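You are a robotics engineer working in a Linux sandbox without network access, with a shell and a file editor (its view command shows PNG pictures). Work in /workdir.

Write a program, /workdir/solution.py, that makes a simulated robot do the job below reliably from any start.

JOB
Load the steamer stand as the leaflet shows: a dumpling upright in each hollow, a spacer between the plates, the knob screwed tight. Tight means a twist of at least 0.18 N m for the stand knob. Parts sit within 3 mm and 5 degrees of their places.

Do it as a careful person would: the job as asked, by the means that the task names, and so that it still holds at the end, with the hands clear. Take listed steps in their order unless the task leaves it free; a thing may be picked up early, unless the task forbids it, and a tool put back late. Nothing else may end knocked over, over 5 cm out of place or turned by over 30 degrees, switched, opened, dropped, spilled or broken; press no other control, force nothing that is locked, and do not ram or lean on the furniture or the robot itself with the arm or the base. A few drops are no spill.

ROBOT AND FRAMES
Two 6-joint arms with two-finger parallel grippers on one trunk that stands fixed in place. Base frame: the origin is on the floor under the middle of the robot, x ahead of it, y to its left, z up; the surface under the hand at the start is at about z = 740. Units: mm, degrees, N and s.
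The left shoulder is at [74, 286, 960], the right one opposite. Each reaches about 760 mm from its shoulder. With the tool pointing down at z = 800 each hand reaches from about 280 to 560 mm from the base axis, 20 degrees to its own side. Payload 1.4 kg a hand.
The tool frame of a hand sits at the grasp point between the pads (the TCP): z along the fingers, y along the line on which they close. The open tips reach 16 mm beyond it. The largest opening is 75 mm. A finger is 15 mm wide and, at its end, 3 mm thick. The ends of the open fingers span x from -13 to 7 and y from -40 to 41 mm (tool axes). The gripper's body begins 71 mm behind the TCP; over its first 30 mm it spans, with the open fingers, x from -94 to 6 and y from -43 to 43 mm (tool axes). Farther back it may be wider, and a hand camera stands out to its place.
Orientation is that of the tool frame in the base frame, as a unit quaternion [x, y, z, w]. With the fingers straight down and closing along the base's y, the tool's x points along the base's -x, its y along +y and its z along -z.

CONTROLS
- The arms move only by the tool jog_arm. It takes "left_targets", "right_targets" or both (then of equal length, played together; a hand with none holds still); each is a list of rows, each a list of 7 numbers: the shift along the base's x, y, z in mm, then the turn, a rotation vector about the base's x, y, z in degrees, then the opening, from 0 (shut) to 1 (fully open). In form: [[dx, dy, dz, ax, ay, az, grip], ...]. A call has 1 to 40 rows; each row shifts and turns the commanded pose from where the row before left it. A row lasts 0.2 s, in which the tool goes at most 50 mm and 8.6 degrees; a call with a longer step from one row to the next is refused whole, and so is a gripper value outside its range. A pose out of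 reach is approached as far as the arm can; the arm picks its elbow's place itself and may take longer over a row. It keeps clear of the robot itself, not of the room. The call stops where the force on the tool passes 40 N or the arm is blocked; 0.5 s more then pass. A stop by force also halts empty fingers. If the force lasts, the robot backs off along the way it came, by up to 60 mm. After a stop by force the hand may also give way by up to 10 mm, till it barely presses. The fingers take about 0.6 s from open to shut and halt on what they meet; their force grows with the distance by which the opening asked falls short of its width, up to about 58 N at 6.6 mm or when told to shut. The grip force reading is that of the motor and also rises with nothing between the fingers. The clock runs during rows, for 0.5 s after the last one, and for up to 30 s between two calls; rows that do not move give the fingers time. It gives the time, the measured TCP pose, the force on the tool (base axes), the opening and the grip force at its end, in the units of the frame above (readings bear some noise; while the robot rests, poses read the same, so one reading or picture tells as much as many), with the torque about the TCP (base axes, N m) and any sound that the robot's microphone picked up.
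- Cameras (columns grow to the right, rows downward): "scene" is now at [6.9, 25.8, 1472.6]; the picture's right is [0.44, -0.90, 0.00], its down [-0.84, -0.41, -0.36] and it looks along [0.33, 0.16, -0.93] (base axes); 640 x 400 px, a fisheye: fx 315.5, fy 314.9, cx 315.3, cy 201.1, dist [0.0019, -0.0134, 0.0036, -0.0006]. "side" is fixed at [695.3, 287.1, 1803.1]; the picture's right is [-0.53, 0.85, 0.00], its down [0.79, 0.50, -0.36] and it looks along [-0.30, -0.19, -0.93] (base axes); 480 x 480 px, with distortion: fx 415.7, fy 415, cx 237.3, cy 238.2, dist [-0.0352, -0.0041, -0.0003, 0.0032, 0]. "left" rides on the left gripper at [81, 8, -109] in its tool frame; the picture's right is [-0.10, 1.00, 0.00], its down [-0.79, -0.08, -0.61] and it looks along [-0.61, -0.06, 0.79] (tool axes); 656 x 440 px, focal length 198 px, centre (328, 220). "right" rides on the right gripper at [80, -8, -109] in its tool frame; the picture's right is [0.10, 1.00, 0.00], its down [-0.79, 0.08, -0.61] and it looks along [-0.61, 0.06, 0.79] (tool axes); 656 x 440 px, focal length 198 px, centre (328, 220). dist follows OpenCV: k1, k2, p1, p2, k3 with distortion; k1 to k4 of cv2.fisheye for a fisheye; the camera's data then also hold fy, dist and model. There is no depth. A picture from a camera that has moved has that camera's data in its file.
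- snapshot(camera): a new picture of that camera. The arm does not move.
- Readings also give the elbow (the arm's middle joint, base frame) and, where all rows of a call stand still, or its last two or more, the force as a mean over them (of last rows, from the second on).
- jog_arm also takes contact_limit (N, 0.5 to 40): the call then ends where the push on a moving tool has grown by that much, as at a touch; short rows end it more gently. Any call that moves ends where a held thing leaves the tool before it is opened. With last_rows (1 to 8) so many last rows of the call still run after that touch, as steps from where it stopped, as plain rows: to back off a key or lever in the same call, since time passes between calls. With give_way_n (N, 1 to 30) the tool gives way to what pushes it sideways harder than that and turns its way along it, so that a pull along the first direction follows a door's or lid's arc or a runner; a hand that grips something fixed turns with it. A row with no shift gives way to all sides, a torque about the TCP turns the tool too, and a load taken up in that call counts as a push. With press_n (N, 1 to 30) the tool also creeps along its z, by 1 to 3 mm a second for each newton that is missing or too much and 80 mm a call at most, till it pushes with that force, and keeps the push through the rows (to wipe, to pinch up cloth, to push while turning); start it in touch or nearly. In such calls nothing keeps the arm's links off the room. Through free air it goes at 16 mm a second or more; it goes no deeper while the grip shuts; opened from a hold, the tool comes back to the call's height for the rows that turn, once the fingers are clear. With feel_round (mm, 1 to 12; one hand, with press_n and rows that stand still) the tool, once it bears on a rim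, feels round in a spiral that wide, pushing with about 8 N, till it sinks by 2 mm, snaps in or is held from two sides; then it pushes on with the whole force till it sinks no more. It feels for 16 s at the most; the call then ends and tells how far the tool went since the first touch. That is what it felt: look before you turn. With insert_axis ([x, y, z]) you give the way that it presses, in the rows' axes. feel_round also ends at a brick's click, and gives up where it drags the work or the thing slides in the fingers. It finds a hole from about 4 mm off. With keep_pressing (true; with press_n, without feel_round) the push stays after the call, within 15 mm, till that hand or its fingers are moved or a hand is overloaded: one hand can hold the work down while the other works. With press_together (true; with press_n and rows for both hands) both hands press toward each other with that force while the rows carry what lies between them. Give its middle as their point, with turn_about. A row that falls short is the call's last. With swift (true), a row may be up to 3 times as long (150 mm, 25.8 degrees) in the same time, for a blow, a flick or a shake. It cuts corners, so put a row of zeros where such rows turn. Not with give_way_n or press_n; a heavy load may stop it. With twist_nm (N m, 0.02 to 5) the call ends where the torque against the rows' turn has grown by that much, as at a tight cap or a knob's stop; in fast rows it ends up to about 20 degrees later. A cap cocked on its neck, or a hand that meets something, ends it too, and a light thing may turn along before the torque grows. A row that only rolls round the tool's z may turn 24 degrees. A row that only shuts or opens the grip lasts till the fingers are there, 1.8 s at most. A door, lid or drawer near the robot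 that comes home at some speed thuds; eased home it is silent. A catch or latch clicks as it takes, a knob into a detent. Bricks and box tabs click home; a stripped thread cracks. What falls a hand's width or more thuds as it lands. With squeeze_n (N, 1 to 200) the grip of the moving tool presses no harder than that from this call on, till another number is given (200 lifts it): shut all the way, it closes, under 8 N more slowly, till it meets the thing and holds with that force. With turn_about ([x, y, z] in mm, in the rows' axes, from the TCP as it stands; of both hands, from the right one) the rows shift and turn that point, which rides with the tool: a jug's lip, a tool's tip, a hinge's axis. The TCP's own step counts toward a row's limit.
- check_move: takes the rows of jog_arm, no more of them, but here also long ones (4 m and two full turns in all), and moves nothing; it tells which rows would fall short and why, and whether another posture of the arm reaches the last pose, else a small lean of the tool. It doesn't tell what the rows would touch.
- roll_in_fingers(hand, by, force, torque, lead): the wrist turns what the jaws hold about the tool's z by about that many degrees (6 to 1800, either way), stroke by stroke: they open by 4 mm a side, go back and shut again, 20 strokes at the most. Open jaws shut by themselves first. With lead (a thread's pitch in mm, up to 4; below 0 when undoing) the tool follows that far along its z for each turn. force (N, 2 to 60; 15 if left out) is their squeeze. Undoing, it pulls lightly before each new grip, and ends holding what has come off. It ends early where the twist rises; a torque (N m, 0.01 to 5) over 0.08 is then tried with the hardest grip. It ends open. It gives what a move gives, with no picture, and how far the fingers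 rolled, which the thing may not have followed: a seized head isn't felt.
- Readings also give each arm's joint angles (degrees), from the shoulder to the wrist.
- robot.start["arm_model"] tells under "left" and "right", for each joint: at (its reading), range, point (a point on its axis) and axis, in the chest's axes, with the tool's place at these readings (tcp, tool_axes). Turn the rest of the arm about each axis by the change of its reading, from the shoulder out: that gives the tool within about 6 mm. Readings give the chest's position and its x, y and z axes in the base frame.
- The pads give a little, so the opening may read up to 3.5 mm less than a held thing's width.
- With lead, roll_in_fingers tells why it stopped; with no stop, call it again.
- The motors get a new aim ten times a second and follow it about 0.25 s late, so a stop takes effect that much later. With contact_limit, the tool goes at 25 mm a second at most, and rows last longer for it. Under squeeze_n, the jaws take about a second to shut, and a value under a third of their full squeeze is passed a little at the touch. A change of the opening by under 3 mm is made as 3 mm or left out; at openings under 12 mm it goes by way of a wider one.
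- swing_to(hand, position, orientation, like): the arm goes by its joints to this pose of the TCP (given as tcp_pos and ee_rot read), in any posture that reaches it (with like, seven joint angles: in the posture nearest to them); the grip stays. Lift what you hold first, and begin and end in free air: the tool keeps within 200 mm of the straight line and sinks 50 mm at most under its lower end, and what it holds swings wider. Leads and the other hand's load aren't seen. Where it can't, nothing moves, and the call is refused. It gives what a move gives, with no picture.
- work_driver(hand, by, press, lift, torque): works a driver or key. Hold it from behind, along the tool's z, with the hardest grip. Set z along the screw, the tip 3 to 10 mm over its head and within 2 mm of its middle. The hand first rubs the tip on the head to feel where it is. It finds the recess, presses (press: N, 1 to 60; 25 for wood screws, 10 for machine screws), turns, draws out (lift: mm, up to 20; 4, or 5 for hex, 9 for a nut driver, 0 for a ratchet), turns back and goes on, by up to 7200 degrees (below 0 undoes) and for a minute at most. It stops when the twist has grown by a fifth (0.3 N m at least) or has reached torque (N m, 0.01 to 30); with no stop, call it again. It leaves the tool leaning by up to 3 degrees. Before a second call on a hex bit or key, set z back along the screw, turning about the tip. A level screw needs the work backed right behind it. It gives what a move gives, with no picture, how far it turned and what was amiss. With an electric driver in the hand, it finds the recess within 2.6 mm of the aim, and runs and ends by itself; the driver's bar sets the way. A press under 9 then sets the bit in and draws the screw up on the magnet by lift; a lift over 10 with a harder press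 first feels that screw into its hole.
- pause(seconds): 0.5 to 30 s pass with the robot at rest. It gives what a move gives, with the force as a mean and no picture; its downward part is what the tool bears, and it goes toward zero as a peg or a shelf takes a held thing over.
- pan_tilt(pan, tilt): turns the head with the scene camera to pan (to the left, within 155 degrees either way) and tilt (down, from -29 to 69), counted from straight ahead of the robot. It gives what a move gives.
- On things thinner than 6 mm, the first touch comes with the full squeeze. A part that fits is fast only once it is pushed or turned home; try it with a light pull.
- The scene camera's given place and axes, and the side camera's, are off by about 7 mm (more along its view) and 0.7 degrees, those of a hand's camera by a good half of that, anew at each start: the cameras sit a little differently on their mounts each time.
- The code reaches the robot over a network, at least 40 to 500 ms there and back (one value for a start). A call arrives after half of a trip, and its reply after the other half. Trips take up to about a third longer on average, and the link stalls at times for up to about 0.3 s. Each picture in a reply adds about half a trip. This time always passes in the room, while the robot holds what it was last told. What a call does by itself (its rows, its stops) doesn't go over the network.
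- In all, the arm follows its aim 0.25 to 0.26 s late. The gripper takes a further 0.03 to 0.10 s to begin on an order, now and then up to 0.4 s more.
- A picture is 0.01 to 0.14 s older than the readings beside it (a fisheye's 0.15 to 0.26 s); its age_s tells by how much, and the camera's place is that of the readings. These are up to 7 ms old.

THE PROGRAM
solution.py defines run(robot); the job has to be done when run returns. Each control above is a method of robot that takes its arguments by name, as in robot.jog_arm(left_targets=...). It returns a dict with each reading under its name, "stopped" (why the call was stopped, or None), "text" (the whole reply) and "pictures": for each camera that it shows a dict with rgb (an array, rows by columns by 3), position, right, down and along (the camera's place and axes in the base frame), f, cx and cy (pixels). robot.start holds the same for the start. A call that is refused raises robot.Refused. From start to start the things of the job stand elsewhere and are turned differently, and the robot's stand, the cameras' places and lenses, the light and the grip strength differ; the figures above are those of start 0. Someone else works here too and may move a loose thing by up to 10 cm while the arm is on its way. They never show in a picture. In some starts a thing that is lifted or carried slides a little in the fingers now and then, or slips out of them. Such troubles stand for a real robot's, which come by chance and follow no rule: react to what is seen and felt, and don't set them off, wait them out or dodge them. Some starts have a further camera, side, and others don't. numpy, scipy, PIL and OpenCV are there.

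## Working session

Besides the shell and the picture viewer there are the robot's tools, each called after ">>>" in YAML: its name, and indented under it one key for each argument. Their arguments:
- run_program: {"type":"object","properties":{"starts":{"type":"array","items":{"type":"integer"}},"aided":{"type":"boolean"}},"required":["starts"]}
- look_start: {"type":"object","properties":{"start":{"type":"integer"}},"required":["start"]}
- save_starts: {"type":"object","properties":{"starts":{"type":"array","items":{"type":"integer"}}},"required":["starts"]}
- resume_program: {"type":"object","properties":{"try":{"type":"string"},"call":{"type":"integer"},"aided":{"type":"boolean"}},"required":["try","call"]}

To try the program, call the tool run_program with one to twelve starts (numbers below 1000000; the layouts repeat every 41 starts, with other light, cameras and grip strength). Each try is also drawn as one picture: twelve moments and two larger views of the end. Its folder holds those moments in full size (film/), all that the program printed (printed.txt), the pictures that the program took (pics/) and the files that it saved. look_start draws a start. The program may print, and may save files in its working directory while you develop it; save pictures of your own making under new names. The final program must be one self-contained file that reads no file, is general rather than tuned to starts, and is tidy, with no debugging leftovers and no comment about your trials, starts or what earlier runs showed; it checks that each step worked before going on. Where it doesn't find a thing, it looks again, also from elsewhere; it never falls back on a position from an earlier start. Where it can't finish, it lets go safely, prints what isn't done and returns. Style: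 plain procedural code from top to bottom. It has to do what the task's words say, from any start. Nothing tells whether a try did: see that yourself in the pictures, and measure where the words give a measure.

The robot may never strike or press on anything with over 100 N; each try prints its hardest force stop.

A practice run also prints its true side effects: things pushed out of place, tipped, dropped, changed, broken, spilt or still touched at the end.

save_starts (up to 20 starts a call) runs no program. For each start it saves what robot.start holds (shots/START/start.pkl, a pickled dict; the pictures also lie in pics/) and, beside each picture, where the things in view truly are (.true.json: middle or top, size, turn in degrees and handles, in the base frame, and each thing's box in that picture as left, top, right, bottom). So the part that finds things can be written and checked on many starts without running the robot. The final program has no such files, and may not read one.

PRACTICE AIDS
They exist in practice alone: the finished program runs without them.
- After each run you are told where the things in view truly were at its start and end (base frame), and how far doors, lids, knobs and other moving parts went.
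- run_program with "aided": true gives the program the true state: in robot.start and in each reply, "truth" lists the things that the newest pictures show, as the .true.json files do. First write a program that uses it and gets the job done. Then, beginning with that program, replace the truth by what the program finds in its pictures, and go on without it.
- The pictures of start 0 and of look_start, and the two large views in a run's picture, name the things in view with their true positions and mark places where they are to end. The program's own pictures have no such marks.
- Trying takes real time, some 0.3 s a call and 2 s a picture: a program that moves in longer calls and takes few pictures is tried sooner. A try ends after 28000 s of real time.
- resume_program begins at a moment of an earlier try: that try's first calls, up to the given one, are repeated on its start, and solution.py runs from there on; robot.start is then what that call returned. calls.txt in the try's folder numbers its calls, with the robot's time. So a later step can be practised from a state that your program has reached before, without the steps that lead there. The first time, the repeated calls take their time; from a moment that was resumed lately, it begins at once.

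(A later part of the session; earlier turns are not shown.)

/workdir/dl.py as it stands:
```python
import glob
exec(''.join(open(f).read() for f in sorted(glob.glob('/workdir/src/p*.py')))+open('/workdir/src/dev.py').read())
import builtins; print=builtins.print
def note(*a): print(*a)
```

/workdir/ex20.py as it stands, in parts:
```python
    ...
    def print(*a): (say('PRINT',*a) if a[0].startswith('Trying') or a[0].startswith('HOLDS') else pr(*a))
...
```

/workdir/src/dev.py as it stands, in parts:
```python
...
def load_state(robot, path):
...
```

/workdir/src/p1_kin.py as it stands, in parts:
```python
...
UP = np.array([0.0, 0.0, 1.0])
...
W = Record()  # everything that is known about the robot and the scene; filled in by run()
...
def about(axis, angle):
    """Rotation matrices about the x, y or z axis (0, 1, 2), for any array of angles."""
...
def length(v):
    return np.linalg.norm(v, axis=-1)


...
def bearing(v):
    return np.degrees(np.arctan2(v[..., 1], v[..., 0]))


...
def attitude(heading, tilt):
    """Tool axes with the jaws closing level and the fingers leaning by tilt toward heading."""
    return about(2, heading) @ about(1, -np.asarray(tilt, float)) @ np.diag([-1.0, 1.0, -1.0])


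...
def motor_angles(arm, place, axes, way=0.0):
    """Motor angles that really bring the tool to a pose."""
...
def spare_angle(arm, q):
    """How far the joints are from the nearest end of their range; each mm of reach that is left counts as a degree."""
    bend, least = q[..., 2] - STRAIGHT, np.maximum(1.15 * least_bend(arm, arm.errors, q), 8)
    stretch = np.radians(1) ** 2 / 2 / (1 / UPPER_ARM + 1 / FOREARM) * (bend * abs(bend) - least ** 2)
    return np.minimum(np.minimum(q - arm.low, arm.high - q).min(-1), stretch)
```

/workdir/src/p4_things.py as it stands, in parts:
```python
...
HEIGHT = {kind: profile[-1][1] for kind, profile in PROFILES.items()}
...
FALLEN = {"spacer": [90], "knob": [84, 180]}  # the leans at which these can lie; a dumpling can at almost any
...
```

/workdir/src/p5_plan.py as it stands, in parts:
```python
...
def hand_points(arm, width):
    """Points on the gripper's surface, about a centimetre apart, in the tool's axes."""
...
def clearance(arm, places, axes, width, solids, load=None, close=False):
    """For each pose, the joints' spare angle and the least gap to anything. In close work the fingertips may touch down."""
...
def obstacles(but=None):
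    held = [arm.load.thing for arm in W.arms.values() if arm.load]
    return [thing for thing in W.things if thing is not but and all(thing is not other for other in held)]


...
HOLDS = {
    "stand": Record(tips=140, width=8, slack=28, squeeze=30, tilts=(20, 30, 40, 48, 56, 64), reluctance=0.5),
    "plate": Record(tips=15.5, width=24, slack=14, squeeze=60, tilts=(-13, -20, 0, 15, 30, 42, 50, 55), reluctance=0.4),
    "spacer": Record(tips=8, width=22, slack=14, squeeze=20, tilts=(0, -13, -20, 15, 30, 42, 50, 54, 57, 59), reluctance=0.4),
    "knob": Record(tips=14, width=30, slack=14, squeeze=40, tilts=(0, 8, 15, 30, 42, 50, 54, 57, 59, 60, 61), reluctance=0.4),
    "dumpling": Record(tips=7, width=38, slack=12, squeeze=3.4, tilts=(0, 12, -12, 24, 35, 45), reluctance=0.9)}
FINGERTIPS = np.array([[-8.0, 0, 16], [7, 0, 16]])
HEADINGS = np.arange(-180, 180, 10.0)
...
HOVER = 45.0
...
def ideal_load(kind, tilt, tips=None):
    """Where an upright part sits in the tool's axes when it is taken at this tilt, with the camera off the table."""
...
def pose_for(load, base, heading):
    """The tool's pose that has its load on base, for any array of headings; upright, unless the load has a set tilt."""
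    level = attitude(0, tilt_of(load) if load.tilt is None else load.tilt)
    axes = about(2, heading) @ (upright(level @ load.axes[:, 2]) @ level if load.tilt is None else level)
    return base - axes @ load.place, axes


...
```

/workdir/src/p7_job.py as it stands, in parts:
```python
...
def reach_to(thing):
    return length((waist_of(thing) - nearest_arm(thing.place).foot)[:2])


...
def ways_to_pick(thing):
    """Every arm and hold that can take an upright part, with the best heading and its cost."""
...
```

View /workdir/v/a.png

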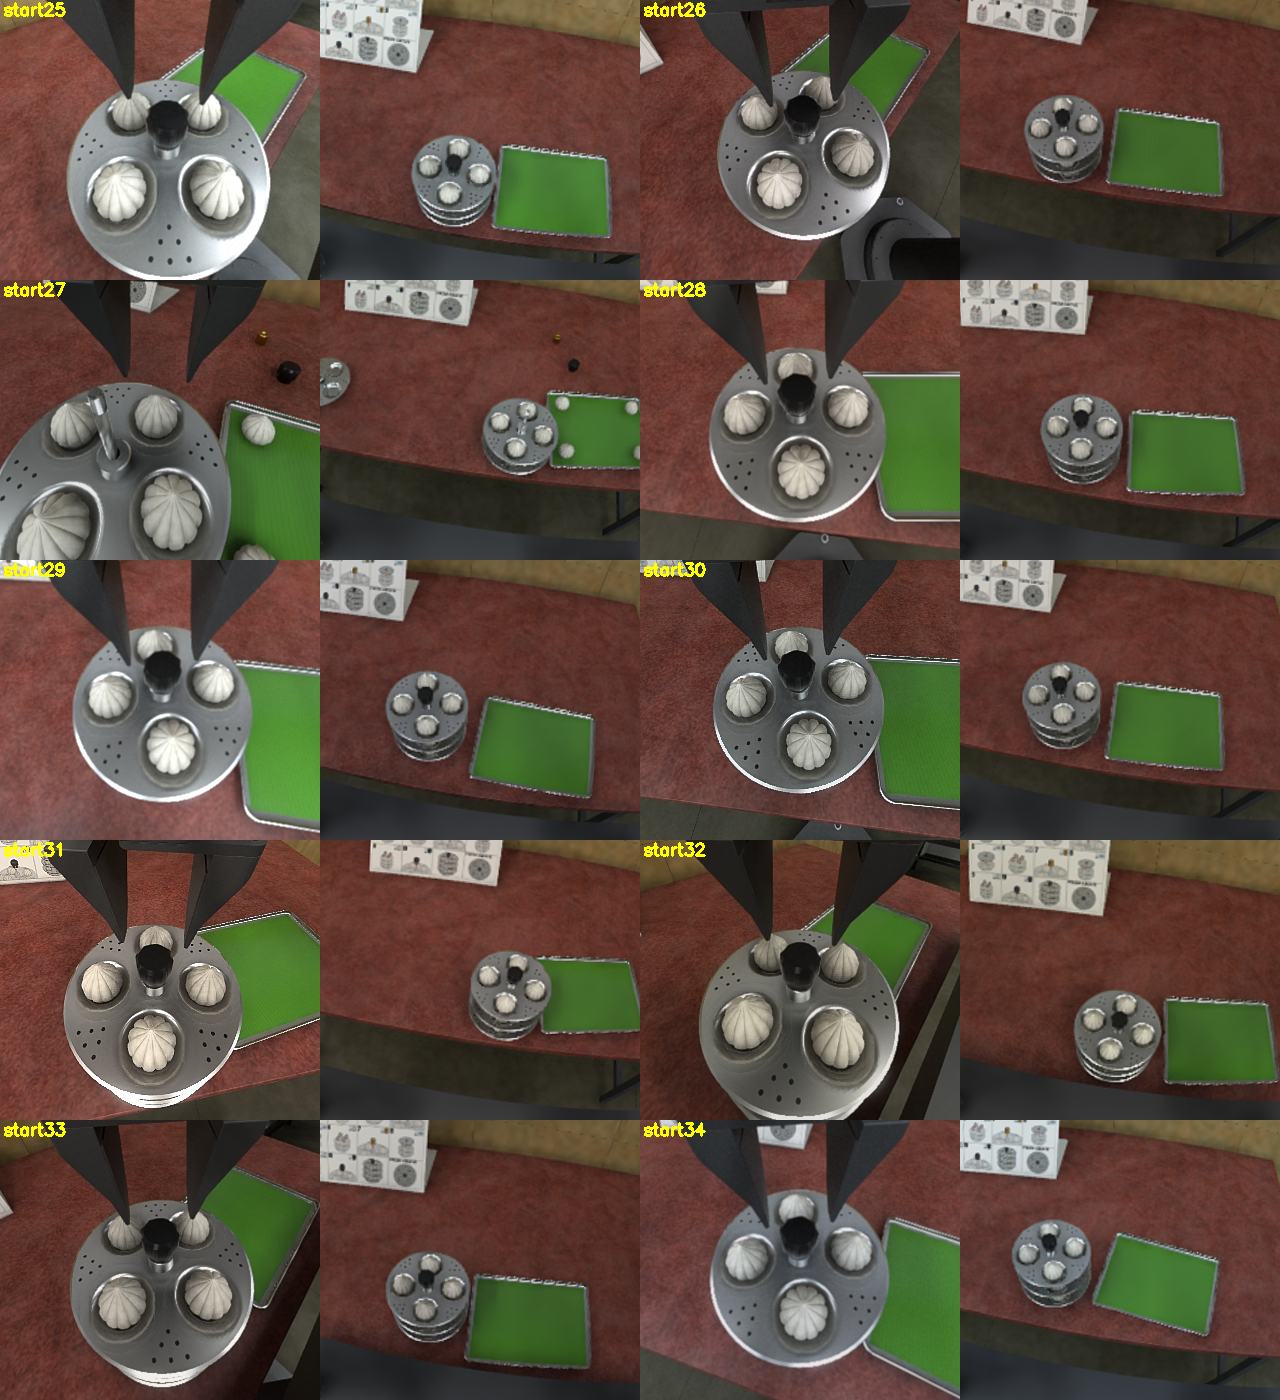

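>>> run_program:
  starts: [27,68,24]
  aided: true

```text
start 27: the program ran to its end; ended at 110 s after 43 calls; force stops 0; side effects: none; picture: runs/067_start27/film.png
truly, at the start (base frame, mm): steamer stand middle [574.0, 6.0, 824.0], turned -83.0 degrees; steamer plate middle [453.0, 197.0, 754.0], turned -97.0 degrees; rice dumpling middle [396.0, -195.0, 764.0], turned -86.0 degrees; rice dumpling middle [401.0, -263.0, 764.0], turned -49.0 degrees; rice dumpling middle [407.0, -331.0, 764.0], turned -12.0 degrees; rice dumpling middle [412.0, -398.0, 764.0], turned 25.0 degrees; brass spacer middle [731.0, -82.0, 752.0], turned -96.0 degrees; steamer plate middle [502.0, 471.0, 754.0], turned -75.0 degrees; rice dumpling middle [464.0, -190.0, 764.0], turned -49.0 degrees; rice dumpling middle [469.0, -257.0, 764.0], turned -12.0 degrees; rice dumpling middle [474.0, -325.0, 764.0], turned 25.0 degrees; rice dumpling middle [480.0, -393.0, 764.0], turned 62.0 degrees; brass spacer middle [767.0, -176.0, 752.0], turned -115.0 degrees; steamer plate middle [618.0, 315.0, 754.0], turned -50.0 degrees; rice dumpling middle [532.0, -184.0, 764.0], turned -12.0 degrees; rice dumpling middle [537.0, -252.0, 764.0], turned 25.0 degrees
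truly, at the end (base frame, mm): steamer stand middle [574.0, 6.0, 824.0], turned -83.0 degrees; steamer plate middle [453.0, 197.0, 754.0], turned -97.0 degrees; rice dumpling middle [396.0, -195.0, 764.0], turned -86.0 degrees; rice dumpling middle [401.0, -263.0, 764.0], turned -49.0 degrees; rice dumpling middle [407.0, -331.0, 764.0], turned -12.0 degrees; rice dumpling middle [412.0, -398.0, 764.0], turned 25.0 degrees; brass spacer middle [731.0, -82.0, 752.0], turned -96.0 degrees; steamer plate middle [502.0, 471.0, 754.0], turned -75.0 degrees; rice dumpling middle [464.0, -190.0, 764.0], turned -49.0 degrees; rice dumpling middle [469.0, -257.0, 764.0], turned -12.0 degrees; rice dumpling middle [474.0, -325.0, 764.0], turned 25.0 degrees; rice dumpling middle [480.0, -393.0, 764.0], turned 62.0 degrees; brass spacer middle [767.0, -176.0, 752.0], turned -115.0 degrees; steamer plate middle [618.0, 315.0, 754.0], turned -50.0 degrees; rice dumpling middle [532.0, -184.0, 764.0], turned -12.0 degrees; rice dumpling middle [537.0, -252.0, 764.0], turned 25.0 degrees
[43 110s] spacer [ 764.2 -175.5  740. ] T [ 2.8 -0.5  0. ] tilt 0
[43 110s] spacer [730.8 -83.5 740. ] T [0.2 1.5 0. ] tilt 0
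[43 110s] knob [ 661.9 -220.5  740. ] T none
real 71 cpu 20

start 68: the program ran to its end; ended at 111 s after 43 calls; force stops 0; side effects: none; picture: runs/067_start68/film.png
truly, at the start (base frame, mm): steamer stand middle [574.0, 6.0, 824.0], turned -83.0 degrees; steamer plate middle [453.0, 197.0, 754.0], turned -97.0 degrees; rice dumpling middle [396.0, -195.0, 764.0], turned -86.0 degrees; rice dumpling middle [401.0, -263.0, 764.0], turned -49.0 degrees; rice dumpling middle [407.0, -331.0, 764.0], turned -12.0 degrees; rice dumpling middle [412.0, -398.0, 764.0], turned 25.0 degrees; brass spacer middle [731.0, -82.0, 752.0], turned -96.0 degrees; steamer plate middle [502.0, 471.0, 754.0], turned -75.0 degrees; rice dumpling middle [464.0, -190.0, 764.0], turned -49.0 degrees; rice dumpling middle [469.0, -257.0, 764.0], turned -12.0 degrees; rice dumpling middle [474.0, -325.0, 764.0], turned 25.0 degrees; rice dumpling middle [480.0, -393.0, 764.0], turned 62.0 degrees; brass spacer middle [767.0, -176.0, 752.0], turned -115.0 degrees; steamer plate middle [618.0, 315.0, 754.0], turned -50.0 degrees; rice dumpling middle [532.0, -184.0, 764.0], turned -12.0 degrees; rice dumpling middle [537.0, -252.0, 764.0], turned 25.0 degrees
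truly, at the end (base frame, mm): steamer stand middle [574.0, 6.0, 824.0], turned -83.0 degrees; steamer plate middle [453.0, 197.0, 754.0], turned -97.0 degrees; rice dumpling middle [396.0, -195.0, 764.0], turned -86.0 degrees; rice dumpling middle [401.0, -263.0, 764.0], turned -49.0 degrees; rice dumpling middle [407.0, -331.0, 764.0], turned -12.0 degrees; rice dumpling middle [412.0, -398.0, 764.0], turned 25.0 degrees; brass spacer middle [731.0, -82.0, 752.0], turned -96.0 degrees; steamer plate middle [502.0, 471.0, 754.0], turned -75.0 degrees; rice dumpling middle [464.0, -190.0, 764.0], turned -49.0 degrees; rice dumpling middle [469.0, -257.0, 764.0], turned -12.0 degrees; rice dumpling middle [474.0, -325.0, 764.0], turned 25.0 degrees; rice dumpling middle [480.0, -393.0, 764.0], turned 62.0 degrees; brass spacer middle [767.0, -176.0, 752.0], turned -115.0 degrees; steamer plate middle [618.0, 315.0, 754.0], turned -50.0 degrees; rice dumpling middle [532.0, -184.0, 764.0], turned -12.0 degrees; rice dumpling middle [537.0, -252.0, 764.0], turned 25.0 degrees
[43 111s] spacer [ 768.  -177.3  740. ] T [-1.   1.3  0. ] tilt 0
[43 111s] spacer [732.3 -83.3 740. ] T [-1.3  1.3  0. ] tilt 0
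[43 111s] knob [ 664.1 -221.6  740. ] T none
real 73 cpu 20

start 24: the program ran to its end; ended at 110 s after 43 calls; force stops 0; side effects: none; picture: runs/067_start24/film.png
truly, at the start (base frame, mm): steamer stand middle [591.0, 83.0, 824.0], turned -111.0 degrees; steamer plate middle [446.0, 265.0, 754.0], turned -90.0 degrees; rice dumpling middle [417.0, -84.0, 764.0], turned -96.0 degrees; rice dumpling middle [410.0, -151.0, 764.0], turned -59.0 degrees; rice dumpling middle [402.0, -219.0, 764.0], turned -22.0 degrees; rice dumpling middle [395.0, -287.0, 764.0], turned 15.0 degrees; brass spacer middle [729.0, 14.0, 752.0], turned 85.0 degrees; steamer plate middle [477.0, 488.0, 754.0], turned -85.0 degrees; rice dumpling middle [485.0, -91.0, 764.0], turned -59.0 degrees; rice dumpling middle [477.0, -159.0, 764.0], turned -22.0 degrees; rice dumpling middle [470.0, -227.0, 764.0], turned 15.0 degrees; rice dumpling middle [463.0, -294.0, 764.0], turned 52.0 degrees; brass spacer middle [700.0, -127.0, 752.0], turned -88.0 degrees; steamer plate middle [651.0, 380.0, 754.0], turned -41.0 degrees; rice dumpling middle [552.0, -99.0, 764.0], turned -22.0 degrees; rice dumpling middle [545.0, -166.0, 764.0], turned 15.0 degrees
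truly, at the end (base frame, mm): steamer stand middle [591.0, 83.0, 824.0], turned -111.0 degrees; steamer plate middle [446.0, 265.0, 754.0], turned -90.0 degrees; rice dumpling middle [417.0, -84.0, 764.0], turned -96.0 degrees; rice dumpling middle [410.0, -151.0, 764.0], turned -59.0 degrees; rice dumpling middle [402.0, -219.0, 764.0], turned -22.0 degrees; rice dumpling middle [395.0, -287.0, 764.0], turned 15.0 degrees; brass spacer middle [729.0, 14.0, 752.0], turned 85.0 degrees; steamer plate middle [477.0, 488.0, 754.0], turned -85.0 degrees; rice dumpling middle [485.0, -91.0, 764.0], turned -59.0 degrees; rice dumpling middle [477.0, -159.0, 764.0], turned -22.0 degrees; rice dumpling middle [470.0, -227.0, 764.0], turned 15.0 degrees; rice dumpling middle [463.0, -294.0, 764.0], turned 52.0 degrees; brass spacer middle [700.0, -127.0, 752.0], turned -88.0 degrees; steamer plate middle [651.0, 380.0, 754.0], turned -41.0 degrees; rice dumpling middle [552.0, -99.0, 764.0], turned -22.0 degrees; rice dumpling middle [545.0, -166.0, 764.0], turned 15.0 degrees
[43 110s] spacer [ 697.5 -128.2  740. ] T [2.5 1.2 0. ] tilt 0
[43 110s] spacer [725.7  12.6 740. ] T [3.3 1.4 0. ] tilt 0
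[43 110s] knob [ 771.9 -150.   740. ] T none
real 68 cpu 19
```

```bash
cd /workdir && cp final_066.py solution.py; sed -n 1,200p src/p1_kin.py | sed -n '/^# ---.*arm/,$p' | head -130; sed -n '/^def clearance/,/^def as_node/p;' src/p5_plan.py; sed -n '/^def hand_blocks/,/^def ramp/p' src/p4_things.py
```

```text
# ---------------------------------------------------------------- the arms' kinematics

JOINTS = [0, 1, 3, 4, 5, 6]  # the six real joints among the seven readings
LEVEL_TOOL = np.array([[0.0, 0, 1], [0, 1, 0], [-1, 0, 0]])
WRIST_TO_TCP = np.array([44.05, 0.0, 166.35])
SHOULDER_OUT, UPPER_ARM, FOREARM, ELBOW_DROP, WRIST_LINK = 20.0, 264.0, 245.0, 60.0, 74.0
STRAIGHT = np.degrees(np.arctan2(ELBOW_DROP, FOREARM))  # the elbow's reading when the arm is stretched
FOLDING = np.array([0, -0.49, 1, -0.51, 0, 0])  # the joints' shares in drawing the wrist straight in

# How far each joint trails its command, as (expected value, spread): by friction, by friction per
# N m, by a steady offset, per N m of the arm's weight and per N m of a held weight.
TRAILING = np.array([
    [0.3, 0.2, 0.3, 0.45, 0.58, 0.58], [0.08, 0.1, 0.1, 0.12, 0.1, 0.1],
    [0, 0.115, 0.09, 0.4, 0, 0], [0, 0.02, 0.02, 0.15, 0.2, 0],
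    [0, 0, 0, 0, 0, 0], [0.08, 0.3, 0.3, 0.15, 0.1, 0.1],
    [0, 0, 0, 0, 0, 0], [0, 0.04, 0.05, 0.3, 0.3, 0],
    [0, -0.53, -0.53, -4.2, -4.2, -4.2], [0, 0, 0, 0, 0, 0]]).reshape(5, 2, 6)

# Arm errors as (expected value, spread): joint zeros, sag per N m, play with the load, play with
# the motion, the camera's shift and turn on its mount, and the shift and lean of the arm's foot.
ERRORS = np.array([
    [0, 0, 0, 0, 0, 0], [0.6, 0.6, 0.8, 3.5, 2.0, 2.5],
    [0, 0.06, -0.05, 0.45, 0.1, 0], [0, 0.03, 0.06, 0.3, 0.3, 0],
    [0, 0, 0, 0.15, 0.05, 0], [0, 0, 0, 0.15, 0.08, 0.2],
    [-0.14, -0.07, -0.02, -0.03, -0.09, -0.05], [0.03, 0.03, 0.03, 0.03, 0.03, 0.03],
    [0, 0, 0, 0, 0, 0], [3.5, 3.5, 5.0, 0.35, 0.35, 0.35],
    [0, 0, 0, 0, 0, 0], [15, 10, 8, 0.1, 0.1, 0]]).reshape(6, 2, 6)
STAND_LEAN_SPREAD = np.array([1.0, 1.0, 6.0])  # the robot's lean about x and y, and its height


def forward(arm, q):
    """TCP, tool axes and the points elbow, wrist pitch and wrist centre for joint angles."""
    side = arm.side
    swing = about(2, -side * q[..., 0])
    fore = q[..., 1] + q[..., 2] - 90
    link = swing @ about(1, fore + q[..., 3])
    axes = link @ about(2, side * (q[..., 4] - 90)) @ about(0, -side * q[..., 5]) @ LEVEL_TOOL
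    elbow = arm.foot + SHOULDER_OUT * swing[..., 0] + UPPER_ARM * (swing @ about(1, q[..., 1]))[..., 2]
    pitch = elbow + swing @ about(1, fore) @ np.array([FOREARM, 0, ELBOW_DROP])
    wrist = pitch + WRIST_LINK * link[..., 0]
    return wrist + axes @ WRIST_TO_TCP, axes, (elbow, pitch, wrist)


def inverse(arm, place, axes):
    """Joint angles for a tool pose; the elbow's angle comes out negative where it is too far."""
    wrist = place - axes @ WRIST_TO_TCP - arm.foot
    swing = bearing(wrist)
    m = about(2, -swing) @ axes @ LEVEL_TOOL.T
    pitch = np.arctan2(-m[..., 2, 0], m[..., 0, 0])
    out = length(wrist[..., :2]) - SHOULDER_OUT - WRIST_LINK * np.cos(pitch)
    rise = wrist[..., 2] + WRIST_LINK * np.sin(pitch)
    fore = np.hypot(FOREARM, ELBOW_DROP)
    cosine = (out ** 2 + rise ** 2 - UPPER_ARM ** 2 - fore ** 2) / (2 * UPPER_ARM * fore)
    bend = np.arccos(np.clip(cosine, -1, 1))
    q2 = np.degrees(np.arctan2(out, rise) - np.arctan2(fore * np.sin(bend), UPPER_ARM + fore * np.cos(bend)))
    q3 = np.degrees(bend) + STRAIGHT
    q4 = np.degrees(pitch) - q2 - q3 + 90
    q5 = 90 + arm.side * np.degrees(np.arcsin(np.clip(m[..., 1, 0], -1, 1)))
    q6 = -arm.side * np.degrees(np.arctan2(-m[..., 1, 2], m[..., 1, 1]))
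    q3 = np.where(cosine > 1, -100 * (cosine - 1), q3)
    return np.stack([-arm.side * swing, q2, q3, q4, q5, q6], -1)


def gravity_torques(arm, q):
    """Rough torques about each joint, in N m: of the arm's own weight, and of what the hand bears."""
    place, axes, (elbow, pitch, wrist) = forward(arm, q)
    swing = about(2, -arm.side * q[..., 0])
    shoulder = arm.foot + SHOULDER_OUT * swing[..., 0]
    across = swing[..., 1]
    masses = [(1.3, (shoulder + elbow) / 2), (1.0, (elbow + pitch) / 2), (0.45, wrist),
              (0.4, place + axes @ [-44, 0, -190]), (0.7, place + axes @ [-42, 0, -100])]
    pivots = [(shoulder, across), (elbow, across), (pitch, across),
              (wrist, arm.side * np.cross(unit(wrist - pitch), across)), (wrist, -arm.side * axes[..., 2])]
    own, borne = np.zeros((2,) + q.shape)
    for n, (point, axis) in enumerate(pivots):
        lever = np.cross(-9.81e-3 * UP, axis)
        own[..., n + 1] = sum(kg * ((middle - point) * lever).sum(-1) for kg, middle in masses[n:])
        borne[..., n + 1] = arm.bears * ((place - point) * lever).sum(-1)
    return own, borne


def joint_error(errors, torque, way):
    return errors[0] + errors[1] * torque + errors[2] * np.tanh(torque / 0.03) + errors[3] * way


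def least_bend(arm, errors, q):
    """The elbow's bend at which the arm reaches farthest.

    The shift in the readings is made up by the joints, which falls short as the elbow straightens.
    """
    rise = np.radians(q[..., 1] - FOLDING[1] * (q[..., 2] - STRAIGHT))
    outward = toward(-arm.side * q[..., 0]) @ errors[5, :3] * np.sin(rise)
    return np.degrees(np.sqrt(abs(outward) * (1 / UPPER_ARM + 1 / FOREARM))) + 1e-3


def real_angles(arm, errors, q, torque, way):
    q = q + joint_error(errors, torque, way)
    least = least_bend(arm, errors, q)
def clearance(arm, places, axes, width, solids, load=None, close=False):
    """For each pose, the joints' spare angle and the least gap to anything. In close work the fingertips may touch down."""
    q = motor_angles(arm, places, axes)
    spare, gaps = spare_angle(arm, q), np.zeros(len(places))
    good = spare > 0
    if good.any():
        body = hand_points(arm, width)
        if load:
            body = np.vstack([body, on_thing(load, surface_points(load.kind, 8 + int(RADIUS[load.kind] / 2)))])
        points = places[good, None] + body @ axes[good].transpose(0, 2, 1)
        gaps[good] = gaps_at(points, solids, np.broadcast_to(~(close & (body[:, 2] > -2)), points.shape[:2])).min(1)
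        links = arm_points(arm, q[good], places[good] - axes[good] @ WRIST_TO_TCP)
        room = gaps_at(links, solids, np.ones(links.shape[:2], bool)).min(1)
        gaps[good] = np.minimum(gaps[good], np.where(room < NEAR - 1.5, room - 17, NEAR))
    return spare, gaps


def obstacles(but=None):
    held = [arm.load.thing for arm in W.arms.values() if arm.load]
    return [thing for thing in W.things if thing is not but and all(thing is not other for other in held)]


# ---------------------------------------------------------------- finding a way

def as_node(arm, place, axes):
def hand_blocks(side, width):
    """The gripper as convex blocks in the tool's axes, each the corners of a lower and an upper rectangle."""
    def rectangle(x0, x1, y0, y1, z):
        return [(x0, y0, z), (x1, y0, z), (x1, y1, z), (x0, y1, z)]
    gap, lens = width / 2, 8 * side
    blocks = [[rectangle(-8, 7, s * gap, s * (gap + 3), 16), rectangle(-13, 7, s * gap, s * (gap + 6.5), 0)] for s in (1, -1)]
    blocks += [[rectangle(-13, 7, s * gap, s * (gap + 6.5), 0), rectangle(-66, 7, s * (gap + 2), s * (gap + 24), -62)]
               for s in (1, -1)]
    boxes = [(-94, 7, -gap - 24, gap + 24, -63, -72), (-94, 6, -43, 43, -72, -101), (-72, -16, -28, 28, -101, -200),
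             (-16, 78, lens - 9, lens + 9, -118, -130), (75, 100, lens - 13, lens + 13, -108, -134)]
    return np.array(blocks + [[rectangle(*box[:4], box[4]), rectangle(*box[:4], box[5])] for box in boxes], float)


# ---------------------------------------------------------------- seeing the parts

def ramp(value, zero, one):
```

```bash
cd /workdir && cat > z3.py <<'E'
exec(open('dl.py').read())
import glob
for run in ('067_start27','067_start68','067_start24'):
    load_state(None, glob.glob(f'runs/{run}/state_*')[0])
    arm=W.arms['right']
    t=max([t for t in W.things if t.kind in FALLEN],key=reach_to)
    print(run,t.kind,t.place,'reach',round(reach_to(t),1), 'ways',len(ways_to_pick(t)))
    for tilt in HOLDS[t.kind].tilts[-4:]+(62,65,70,75):
        load=ideal_load(t.kind,tilt); h=bearing(t.place-arm.foot)+HEADINGS/4
        p,a=pose_for(load,t.place,h)
        sp0=spare_angle(arm,motor_angles(arm,p,a)); sp1=spare_angle(arm,motor_angles(arm,p+HOVER*UP,a))
        n=np.argmax(sp0)
        g=clearance(arm,p,a,HOLDS[t.kind].width+HOLDS[t.kind].slack,obstacles(t),close=True)[1]
        tips=(p[n]+FINGERTIPS@a[n].T)
        print('  tilt',tilt,'spare %.1f %.1f'%(sp0[n],sp1[n]),'gap %.1f'%g[n],'tips z',(tips[:,2]-740).round(1),'short',(length((t.place-arm.foot)[:2])-length((tips-arm.foot)[:,:2])).round(1),motor_angles(arm,p[n],a[n]).round(1))
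E
python3 z3.py 2>&1 | tail -40
```

```text
067_start27 spacer [ 764.21 -175.52  740.  ] reach 715.1 ways 1
  tilt 50 spare -22.2 -23.6 gap 0.0 tips z [19.5  8. ] short [-9.6  0. ] [ 10.2  90.9 -17.   26.4  90.2  -1.1]
  tilt 54 spare -11.7 -11.9 gap 0.0 tips z [20.1  8. ] short [-8.8  0. ] [10.2 92.2 -6.1 21.1 90.2 -1.1]
  tilt 57 spare -3.2 -3.3 gap 0.0 tips z [27.6 15.1] short [-8.2  0. ] [10.2 89.2 20.5 14.4 90.2 -1.1]
  tilt 59 spare 5.7 5.5 gap 4.6 tips z [33.3 20.5] short [-4.9  2.9] [10.2 81.7 36.2  4.2 90.2 -1.1]
  tilt 62 spare 19.4 19.4 gap 3.8 tips z [41.7 28.5] short [0.1 7.1] [10.2 76.  48.6 -5.5 90.2 -1.1]
  tilt 65 spare 32.1 32.4 gap 2.6 tips z [50.1 36.5] short [ 5.1 11.4] [ 10.2  72.4  57.  -13.2  90.2  -1.1]
  tilt 70 spare 49.9 52.9 gap 0.5 tips z [63.7 49.6] short [13.5 18.6] [ 10.2  68.1  67.5 -24.5  90.3  -1.2]
  tilt 75 spare 52.7 58.7 gap -2.0 tips z [76.8 62.3] short [21.9 25.7] [ 10.2  65.3  75.6 -34.8  90.3  -1.2]
067_start68 spacer [ 767.96 -177.26  740.  ] reach 718.5 ways 1
  tilt 50 spare -25.6 -26.9 gap 0.0 tips z [19.5  8. ] short [-9.6  0. ] [ 10.   91.  -19.8  26.5  90.2  -1.2]
  tilt 54 spare -13.8 -14.0 gap 0.0 tips z [20.1  8. ] short [-8.8  0. ] [10.  92.3 -8.9 21.2 90.2 -1.2]
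  tilt 57 spare -8.3 -8.3 gap 0.0 tips z [27.6 15.1] short [-8.2  0. ] [10.  92.6 -1.3 17.9 90.2 -1.2]
  tilt 59 spare 2.1 2.1 gap 4.6 tips z [33.3 20.5] short [-4.9  2.9] [10.  84.  31.4  6.6 90.2 -1.2]
  tilt 62 spare 16.0 16.1 gap 4.6 tips z [41.7 28.5] short [0.1 7.1] [10.  77.4 45.8 -4.1 90.2 -1.2]
  tilt 65 spare 28.6 29.0 gap 2.6 tips z [50.1 36.5] short [ 5.1 11.4] [ 10.   73.4  54.7 -12.1  90.2  -1.2]
  tilt 70 spare 48.3 49.3 gap 0.5 tips z [63.7 49.6] short [13.5 18.6] [ 10.   69.   65.7 -23.6  90.3  -1.2]
  tilt 75 spare 51.9 58.1 gap -1.7 tips z [76.8 62.3] short [21.9 25.7] [ 10.   66.1  73.9 -34.   90.3  -1.2]
067_start24 knob [ 771.87 -150.05  740.  ] reach 727.5 ways 0
  tilt 57 spare -25.7 -25.6 gap 0.0 tips z [27.6 15.1] short [-8.2  0. ] [ 11.4  92.4 -15.1  19.4  89.1   1.7]
  tilt 59 spare -18.1 -18.0 gap 0.0 tips z [33.3 20.5] short [-3.9  3.8] [11.4 92.6 -7.1 17.2 89.1  1.7]
  tilt 60 spare -15.3 -15.2 gap 0.0 tips z [36.1 23.1] short [-1.8  5.7] [11.4 92.7 -3.3 16.1 89.1  1.7]
  tilt 61 spare -9.4 -9.4 gap 0.0 tips z [38.9 25.8] short [0.4 7.6] [11.4 90.9 17.6 13.1 89.1  1.7]
  tilt 62 spare -7.1 -7.0 gap 0.0 tips z [41.7 28.5] short [2.5 9.6] [11.4 87.2 25.5  8.  89.1  1.7]
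  tilt 65 spare 6.0 6.6 gap 2.0 tips z [50.1 36.5] short [ 8.9 15.3] [11.4 79.4 42.3 -4.1 89.1  1.7]
  tilt 70 spare 30.0 31.1 gap -2.0 tips z [63.7 49.6] short [19.7 24.8] [ 11.4  72.1  59.1 -18.5  89.1   1.7]
  tilt 75 spare 49.9 52.6 gap -2.0 tips z [76.8 62.3] short [30.5 34.4] [ 11.4  68.1  69.7 -30.1  89.1   1.7]
```

```bash
cd /workdir && sed -n 1,29p src/p4_things.py; sed -n '/^def hand_points/,/^def clearance/p' src/p5_plan.py; sed -n '/^def spot(/,/^def study/p;/^def spot_or_lose/,/^def top_layer/p;/^def lose/,/^def spot(/p' src/p6_skills.py; sed -n '/^def review/,/^def welcome/p;/^def next_step/,/^def missing/p' src/p7_job.py; sed -n '/^def attitude/,/^def /p' src/p*.py | head -8
cat > z4.py <<'E'
exec(open('dl.py').read())
import glob
for run in ('067_start68','067_start24'):
    load_state(None, glob.glob(f'runs/{run}/state_*')[0])
    arm=W.arms['right']
    t=max([t for t in W.things if t.kind in FALLEN],key=reach_to)
    print(run,t.kind,t.place,'reach',round(reach_to(t),1))
    w=HOLDS[t.kind].width+12
    for roll in (0,15,-15,20,-20,25,-25,30,-30,35,-35,40,-40,50,-50):
        best=None
        for up in (HEIGHT[t.kind]-6,):
            tl,hs=np.array(list(product(np.arange(54,80.),np.arange(-30,31,3.)))).T
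            a=attitude(bearing(t.place-arm.foot)+hs,tl)@about(2,roll)
            p=t.place+up*UP-a@np.array([0,0,12.])
            sp=spare_angle(arm,motor_angles(arm,p,a))
            P=hand_points(arm,w); z=(p[:,None]+P@a.transpose(0,2,1))[...,2]-740
            body=z[:,P[:,2]<-20].min(1); tips=z[:,P[:,2]>=-20].min(1)
            ok=(body>4.5)&(tips>1.5)
            if ok.any():
                n=np.argmax(np.where(ok,sp,-999)); print('  roll',roll,'tilt',tl[n],'head',hs[n],'spare %.1f body %.1f tips %.1f'%(sp[n],body[n],tips[n]),'jaw incl %.0f'%np.degrees(np.arcsin(a[n][2,1])))
            else: print('  roll',roll,'none')
E
python3 z4.py 2>&1 | tail -40
```

```text
# ---------------------------------------------------------------- shapes

# Every part is round. Its outline is given as (radius, height above its base).
PROFILES = {
    "stand": [(62, 2.6), (13.5, 15), (12, 22)],
    "rod": [(4, 0), (4, 168)],
    "plate": [(63, 0), (76, 11), (84, 11), (84, 12.2), (12, 12.2), (12, 28)],
    "spacer": [(11, 0), (11, 23), (10, 24)],
    "knob": [(11, 0), (11, 9), (14.7, 13), (14.7, 29), (12, 32)],
    "dumpling": [(12, 0), (15.8, 2.5), (18.2, 6.5), (19.2, 11.5), (18.8, 16), (16.8, 21.5),
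                 (12.8, 27), (7.5, 32), (3.2, 36), (1.5, 39)]}
HEIGHT = {kind: profile[-1][1] for kind, profile in PROFILES.items()}
RADIUS = {kind: max(r for r, _ in profile) for kind, profile in PROFILES.items()}
WAIST = {"stand": 2.6, "plate": 12.2, "spacer": 12.0, "knob": 21.0, "dumpling": 11.5}  # where each is widest
FALLEN = {"spacer": [90], "knob": [84, 180]}  # the leans at which these can lie; a dumpling can at almost any
SMALL = {"spacer": 30, "knob": 20, "dumpling": 42}  # the parts that can fall over, and the lean from which they right themselves
DECK = 12.2
HOLLOWS = 50 * toward(45 + 90.0 * np.arange(4)) + 3 * UP
STEAM_HOLES = np.array([r * toward(90.0 * k + angle) + DECK * UP for k in range(4)
                        for r, angle in [(58, 0), (66, -5), (66, 5), (75, -9), (75, 0), (75, 9)]])
PLEATS, PLEATED, PLEAT_ANGLES = 11, 0.43, np.arange(66) * 360 / 66
PLEAT_POINTS = np.array([np.interp(z, [15, 21, 27, 33], [16.9, 14.7, 10.5, 5.2]) * toward(PLEAT_ANGLES) + z * UP
                         for z in np.arange(13, 30, 2.0)])
COUNT = {"stand": 1, "plate": 3, "spacer": 2, "knob": 1, "dumpling": 12}
NEAR = 45.0  # distances beyond this are of no interest


def hand_points(arm, width):
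    """Points on the gripper's surface, about a centimetre apart, in the tool's axes."""
    points = []
    for corners in hand_blocks(arm.side, width):
        sizes = [length(corners[1, 1] - corners[1, 0]), length(corners[1, 3] - corners[1, 0]),
                 length(corners[1, 0] - corners[0, 0])]
        shares = np.stack(np.meshgrid(*(np.linspace(0, 1, int(size / 11) + 2) for size in sizes)), -1).reshape(-1, 3)
        u, v, w = shares[(abs(shares - 0.5) == 0.5).any(1)].T[..., None]
        lower, upper = (c[0] + u * (c[1] - c[0]) + v * (c[3] - c[0]) for c in corners)
        points.append(lower + w * (upper - lower))
    return np.vstack(points)


def arm_points(arm, q, wrist_place):
    """Points 13 mm under the surface of the forearm and the two wrist motors."""
    elbow, pitch, wrist = (point[:, None] for point in forward(arm, q + arm.errors[0])[2])
    along, across = unit(wrist - pitch), toward(90 - arm.side * q[:, :1])
    out = np.cross(along, across)
    cosine, sine = 19 * toward(np.arange(0, 360, 45.0)).T[:2, :, None]
    forearm = [pitch + share * (elbow - pitch) + cosine * across + sine * np.cross(unit(pitch - elbow), across)
               for share in np.arange(1, 8) / 12]
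    motors = [pitch + aside * across + cosine * along + sine * out for aside in (-22, 0, 22)]
    motors += [wrist + far * out + cosine * along + sine * across for far in (52, 68, 84)]
    return np.hstack(forearm + motors) + wrist_place[:, None] - wrist


def gaps_at(points, solids, floor):
    """Distances of points from these solids and the fixtures; the table and the plates count only where floor is set."""
    gaps = np.where(floor, np.minimum(points[..., 2] - TABLE, NEAR), NEAR)
    for distances, bottom, top in W.walls:
        off = abs(points[..., 2] - (bottom + top) / 2) - (top - bottom) / 2
        near = off < NEAR
        gaps[near] = np.minimum(gaps[near], np.maximum(plan_value(distances, points[near]), off[near]))
    for solid in with_rod(solids):
        half = RADIUS[solid.kind] + NEAR + HEIGHT[solid.kind] * length(solid.axes[:2, 2])
        near = (points[..., 2] < solid.place[2] + HEIGHT[solid.kind] + NEAR) & (floor | (solid.kind != "plate"))
        near[near] = (abs(points[near][:, :2] - solid.place[:2]) < half).all(1)
        gaps[near] = np.minimum(gaps[near], surface_distance(solid, points[near]) - 1)
    return gaps


def clearance(arm, places, axes, width, solids, load=None, close=False):
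def lose(thing):
    """Forget a part that is not where it was thought to be; it will be searched for."""
    W.things.remove(thing)
    W.lost_at = thing.place
    return thing


def spot(view, thing):
def spot(view, thing):
    """Refine where a loose thing is and which way up. Says whether the picture shows that."""
    others = in_the_way(view, thing.kind, waist_of(thing), thing)
    on_steel = thing.kind == "dumpling" and any(lies_on(other, thing.kind, thing.place) for other in obstacles())
    found, seen, fits = fit_outline(view, thing, SLIDING, others)
    good = (seen > 0.3 and fits > 0.6 or thing.kind == "stand" and seen > 0.12 and fits > 0.8) and not on_steel
    found, score = found if good else thing, 0
    if thing.kind == "plate" and good:
        found, score = fit_holes(view, found, SLIDING_AND_SPINNING, others)
        found, good = new_thing("plate", at_height(found.place, thing.place[2]), about(2, yaw_of(found))), score >= 8
    elif thing.kind == "dumpling" and thing.sure and lean_of(thing) > 20:
        found, score, _ = dumpling_from([sight_dumpling(view, waist_of(thing), 10)], waist_of(thing), thing.axes[:, 2])
        good = score > LIKELY - 0.07
    elif thing.kind == "dumpling":
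        standing = found if lean_of(found) < 20 else resting("dumpling", waist_of(found))
        pleated, score = fit_pleats(view, standing, square(6 if good else 9), others)
        unmoved = good and thing.sure and length(found.place - thing.place) < 5
        found, good = (pleated, True) if score > PLEATED else (found, unmoved)
    elif thing.kind in FALLEN and not (good and thing.sure):
        found = identify(view, thing.kind, waist_of(found), others)
        good = found is not None
    note("spot", thing.kind, good, good and (found.place, found.place - thing.place, round(lean_of(found))), "%.2f %.2f %.2f" % (seen, fits, score), "doubt %.2f" % view.doubt, vs_truth(found or thing))
    if good:
        thing.place, thing.axes, thing.sure = found.place, found.axes, True
    return good


def study_dumpling(view, dumpling):
def spot_or_lose(view, thing):
    """Spot a part, from other sides if something is there that this picture does not show well. Says whether this picture did."""
    if spot(view, thing):
        return True
    pixels = project(view, waist_of(thing) + square(4, 2)[None])
    if sample((view.grades["table"] + view.grades["leaf"]).astype(np.float32), pixels, 0).mean() < 0.6:
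        others = islice(views_of(waist_of(thing)), 4 if thing.kind in SMALL else 1)
        if study_dumpling(view, thing) if thing.kind == "dumpling" else any(spot(other, thing) for other in others):
            return False
    W.mirages.append(lose(thing))
    raise Trouble(f"the {thing.kind} is not where it was")


def top_layer():
def next_step():
    """What is to be done next; None when all is done."""
    if stack("plate") and not stack("knob") and abs(twist_of_top_plate()) > 3.5:
        return turn_plate
    if stack("stand") and not W.gathered:
        return gather
    steps = {"stand": place_stand, "plate": add_plate, "dumpling": add_dumpling, "spacer": add_spacer, "knob": add_knob}
    return steps[next_kind()] if next_kind() else None if W.tight else tighten_knob


# ---------------------------------------------------------------- searching and recovering

def missing():
def review(thing):
    """Look closely at a small part that has been dropped, moved or perhaps hit."""
    view = next(views_of(waist_of(thing)), None)
    if view is None:
        W.mirages.append(lose(thing))
        raise Trouble(f"neither hand gets near the {thing.kind}")
    if thing.done:
        spot_stand(view)
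    spot_or_lose(view, thing)
    thing.done = thing.done and sits_right(thing, 4.0)


def welcome(found):
def attitude(heading, tilt):
    """Tool axes with the jaws closing level and the fingers leaning by tilt toward heading."""
    return about(2, heading) @ about(1, -np.asarray(tilt, float)) @ np.diag([-1.0, 1.0, -1.0])


def upright(axis):
067_start68 spacer [ 767.96 -177.26  740.  ] reach 718.5
  roll 0 tilt 55.0 head 0.0 spare -11.2 body 4.9 tips 10.0 jaw incl 0
  roll 15 tilt 54.0 head -6.0 spare -12.3 body 6.0 tips 6.0 jaw incl 12
  roll -15 tilt 55.0 head 6.0 spare -10.5 body 6.6 tips 5.9 jaw incl -12
  roll 20 tilt 54.0 head -6.0 spare -11.7 body 6.7 tips 4.8 jaw incl 16
  roll -20 tilt 56.0 head 6.0 spare -8.5 body 5.8 tips 4.6 jaw incl -16
  roll 25 tilt 55.0 head -6.0 spare -9.4 body 5.3 tips 3.6 jaw incl 20
  roll -25 tilt 57.0 head 9.0 spare -2.9 body 5.6 tips 3.4 jaw incl -21
  roll 30 tilt 56.0 head -9.0 spare -3.6 body 4.6 tips 2.4 jaw incl 24
  roll -30 tilt 58.0 head 9.0 spare -0.2 body 6.0 tips 2.3 jaw incl -25
  roll 35 tilt 55.0 head -9.0 spare -7.9 body 9.9 tips 1.6 jaw incl 28
  roll -35 tilt 55.0 head 9.0 spare -7.9 body 17.4 tips 1.6 jaw incl -28
  roll 40 none
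  roll -40 none
  roll 50 none
  roll -50 none
067_start24 knob [ 771.87 -150.05  740.  ] reach 727.5
  roll 0 tilt 58.0 head 0.0 spare -22.8 body 4.8 tips 17.9 jaw incl 0
  roll 15 tilt 57.0 head -6.0 spare -24.2 body 5.8 tips 12.9 jaw incl 13
  roll -15 tilt 58.0 head 3.0 spare -21.9 body 6.6 tips 12.9 jaw incl -13
  roll 20 tilt 57.0 head -6.0 spare -23.4 body 6.5 tips 11.4 jaw incl 17
  roll -20 tilt 59.0 head 6.0 spare -19.2 body 5.8 tips 11.3 jaw incl -17
  roll 25 tilt 58.0 head -6.0 spare -20.4 body 5.2 tips 9.9 jaw incl 21
  roll -25 tilt 60.0 head 6.0 spare -16.9 body 5.7 tips 9.7 jaw incl -21
  roll 30 tilt 59.0 head -9.0 spare -17.7 body 4.6 tips 8.5 jaw incl 25
  roll -30 tilt 61.0 head 9.0 spare -14.9 body 6.2 tips 8.3 jaw incl -26
  roll 35 tilt 60.0 head -9.0 spare -15.5 body 4.6 tips 7.1 jaw incl 30
  roll -35 tilt 63.0 head 9.0 spare -8.4 body 4.9 tips 6.8 jaw incl -31
  roll 40 tilt 61.0 head -12.0 spare -13.7 body 5.4 tips 5.9 jaw incl 34
  roll -40 tilt 64.0 head 9.0 spare -6.7 body 6.9 tips 5.6 jaw incl -35
  roll 50 tilt 64.0 head -12.0 spare -5.3 body 6.4 tips 3.7 jaw incl 44
  roll -50 tilt 69.0 head 12.0 spare 3.3 body 5.4 tips 3.2 jaw incl -46
```

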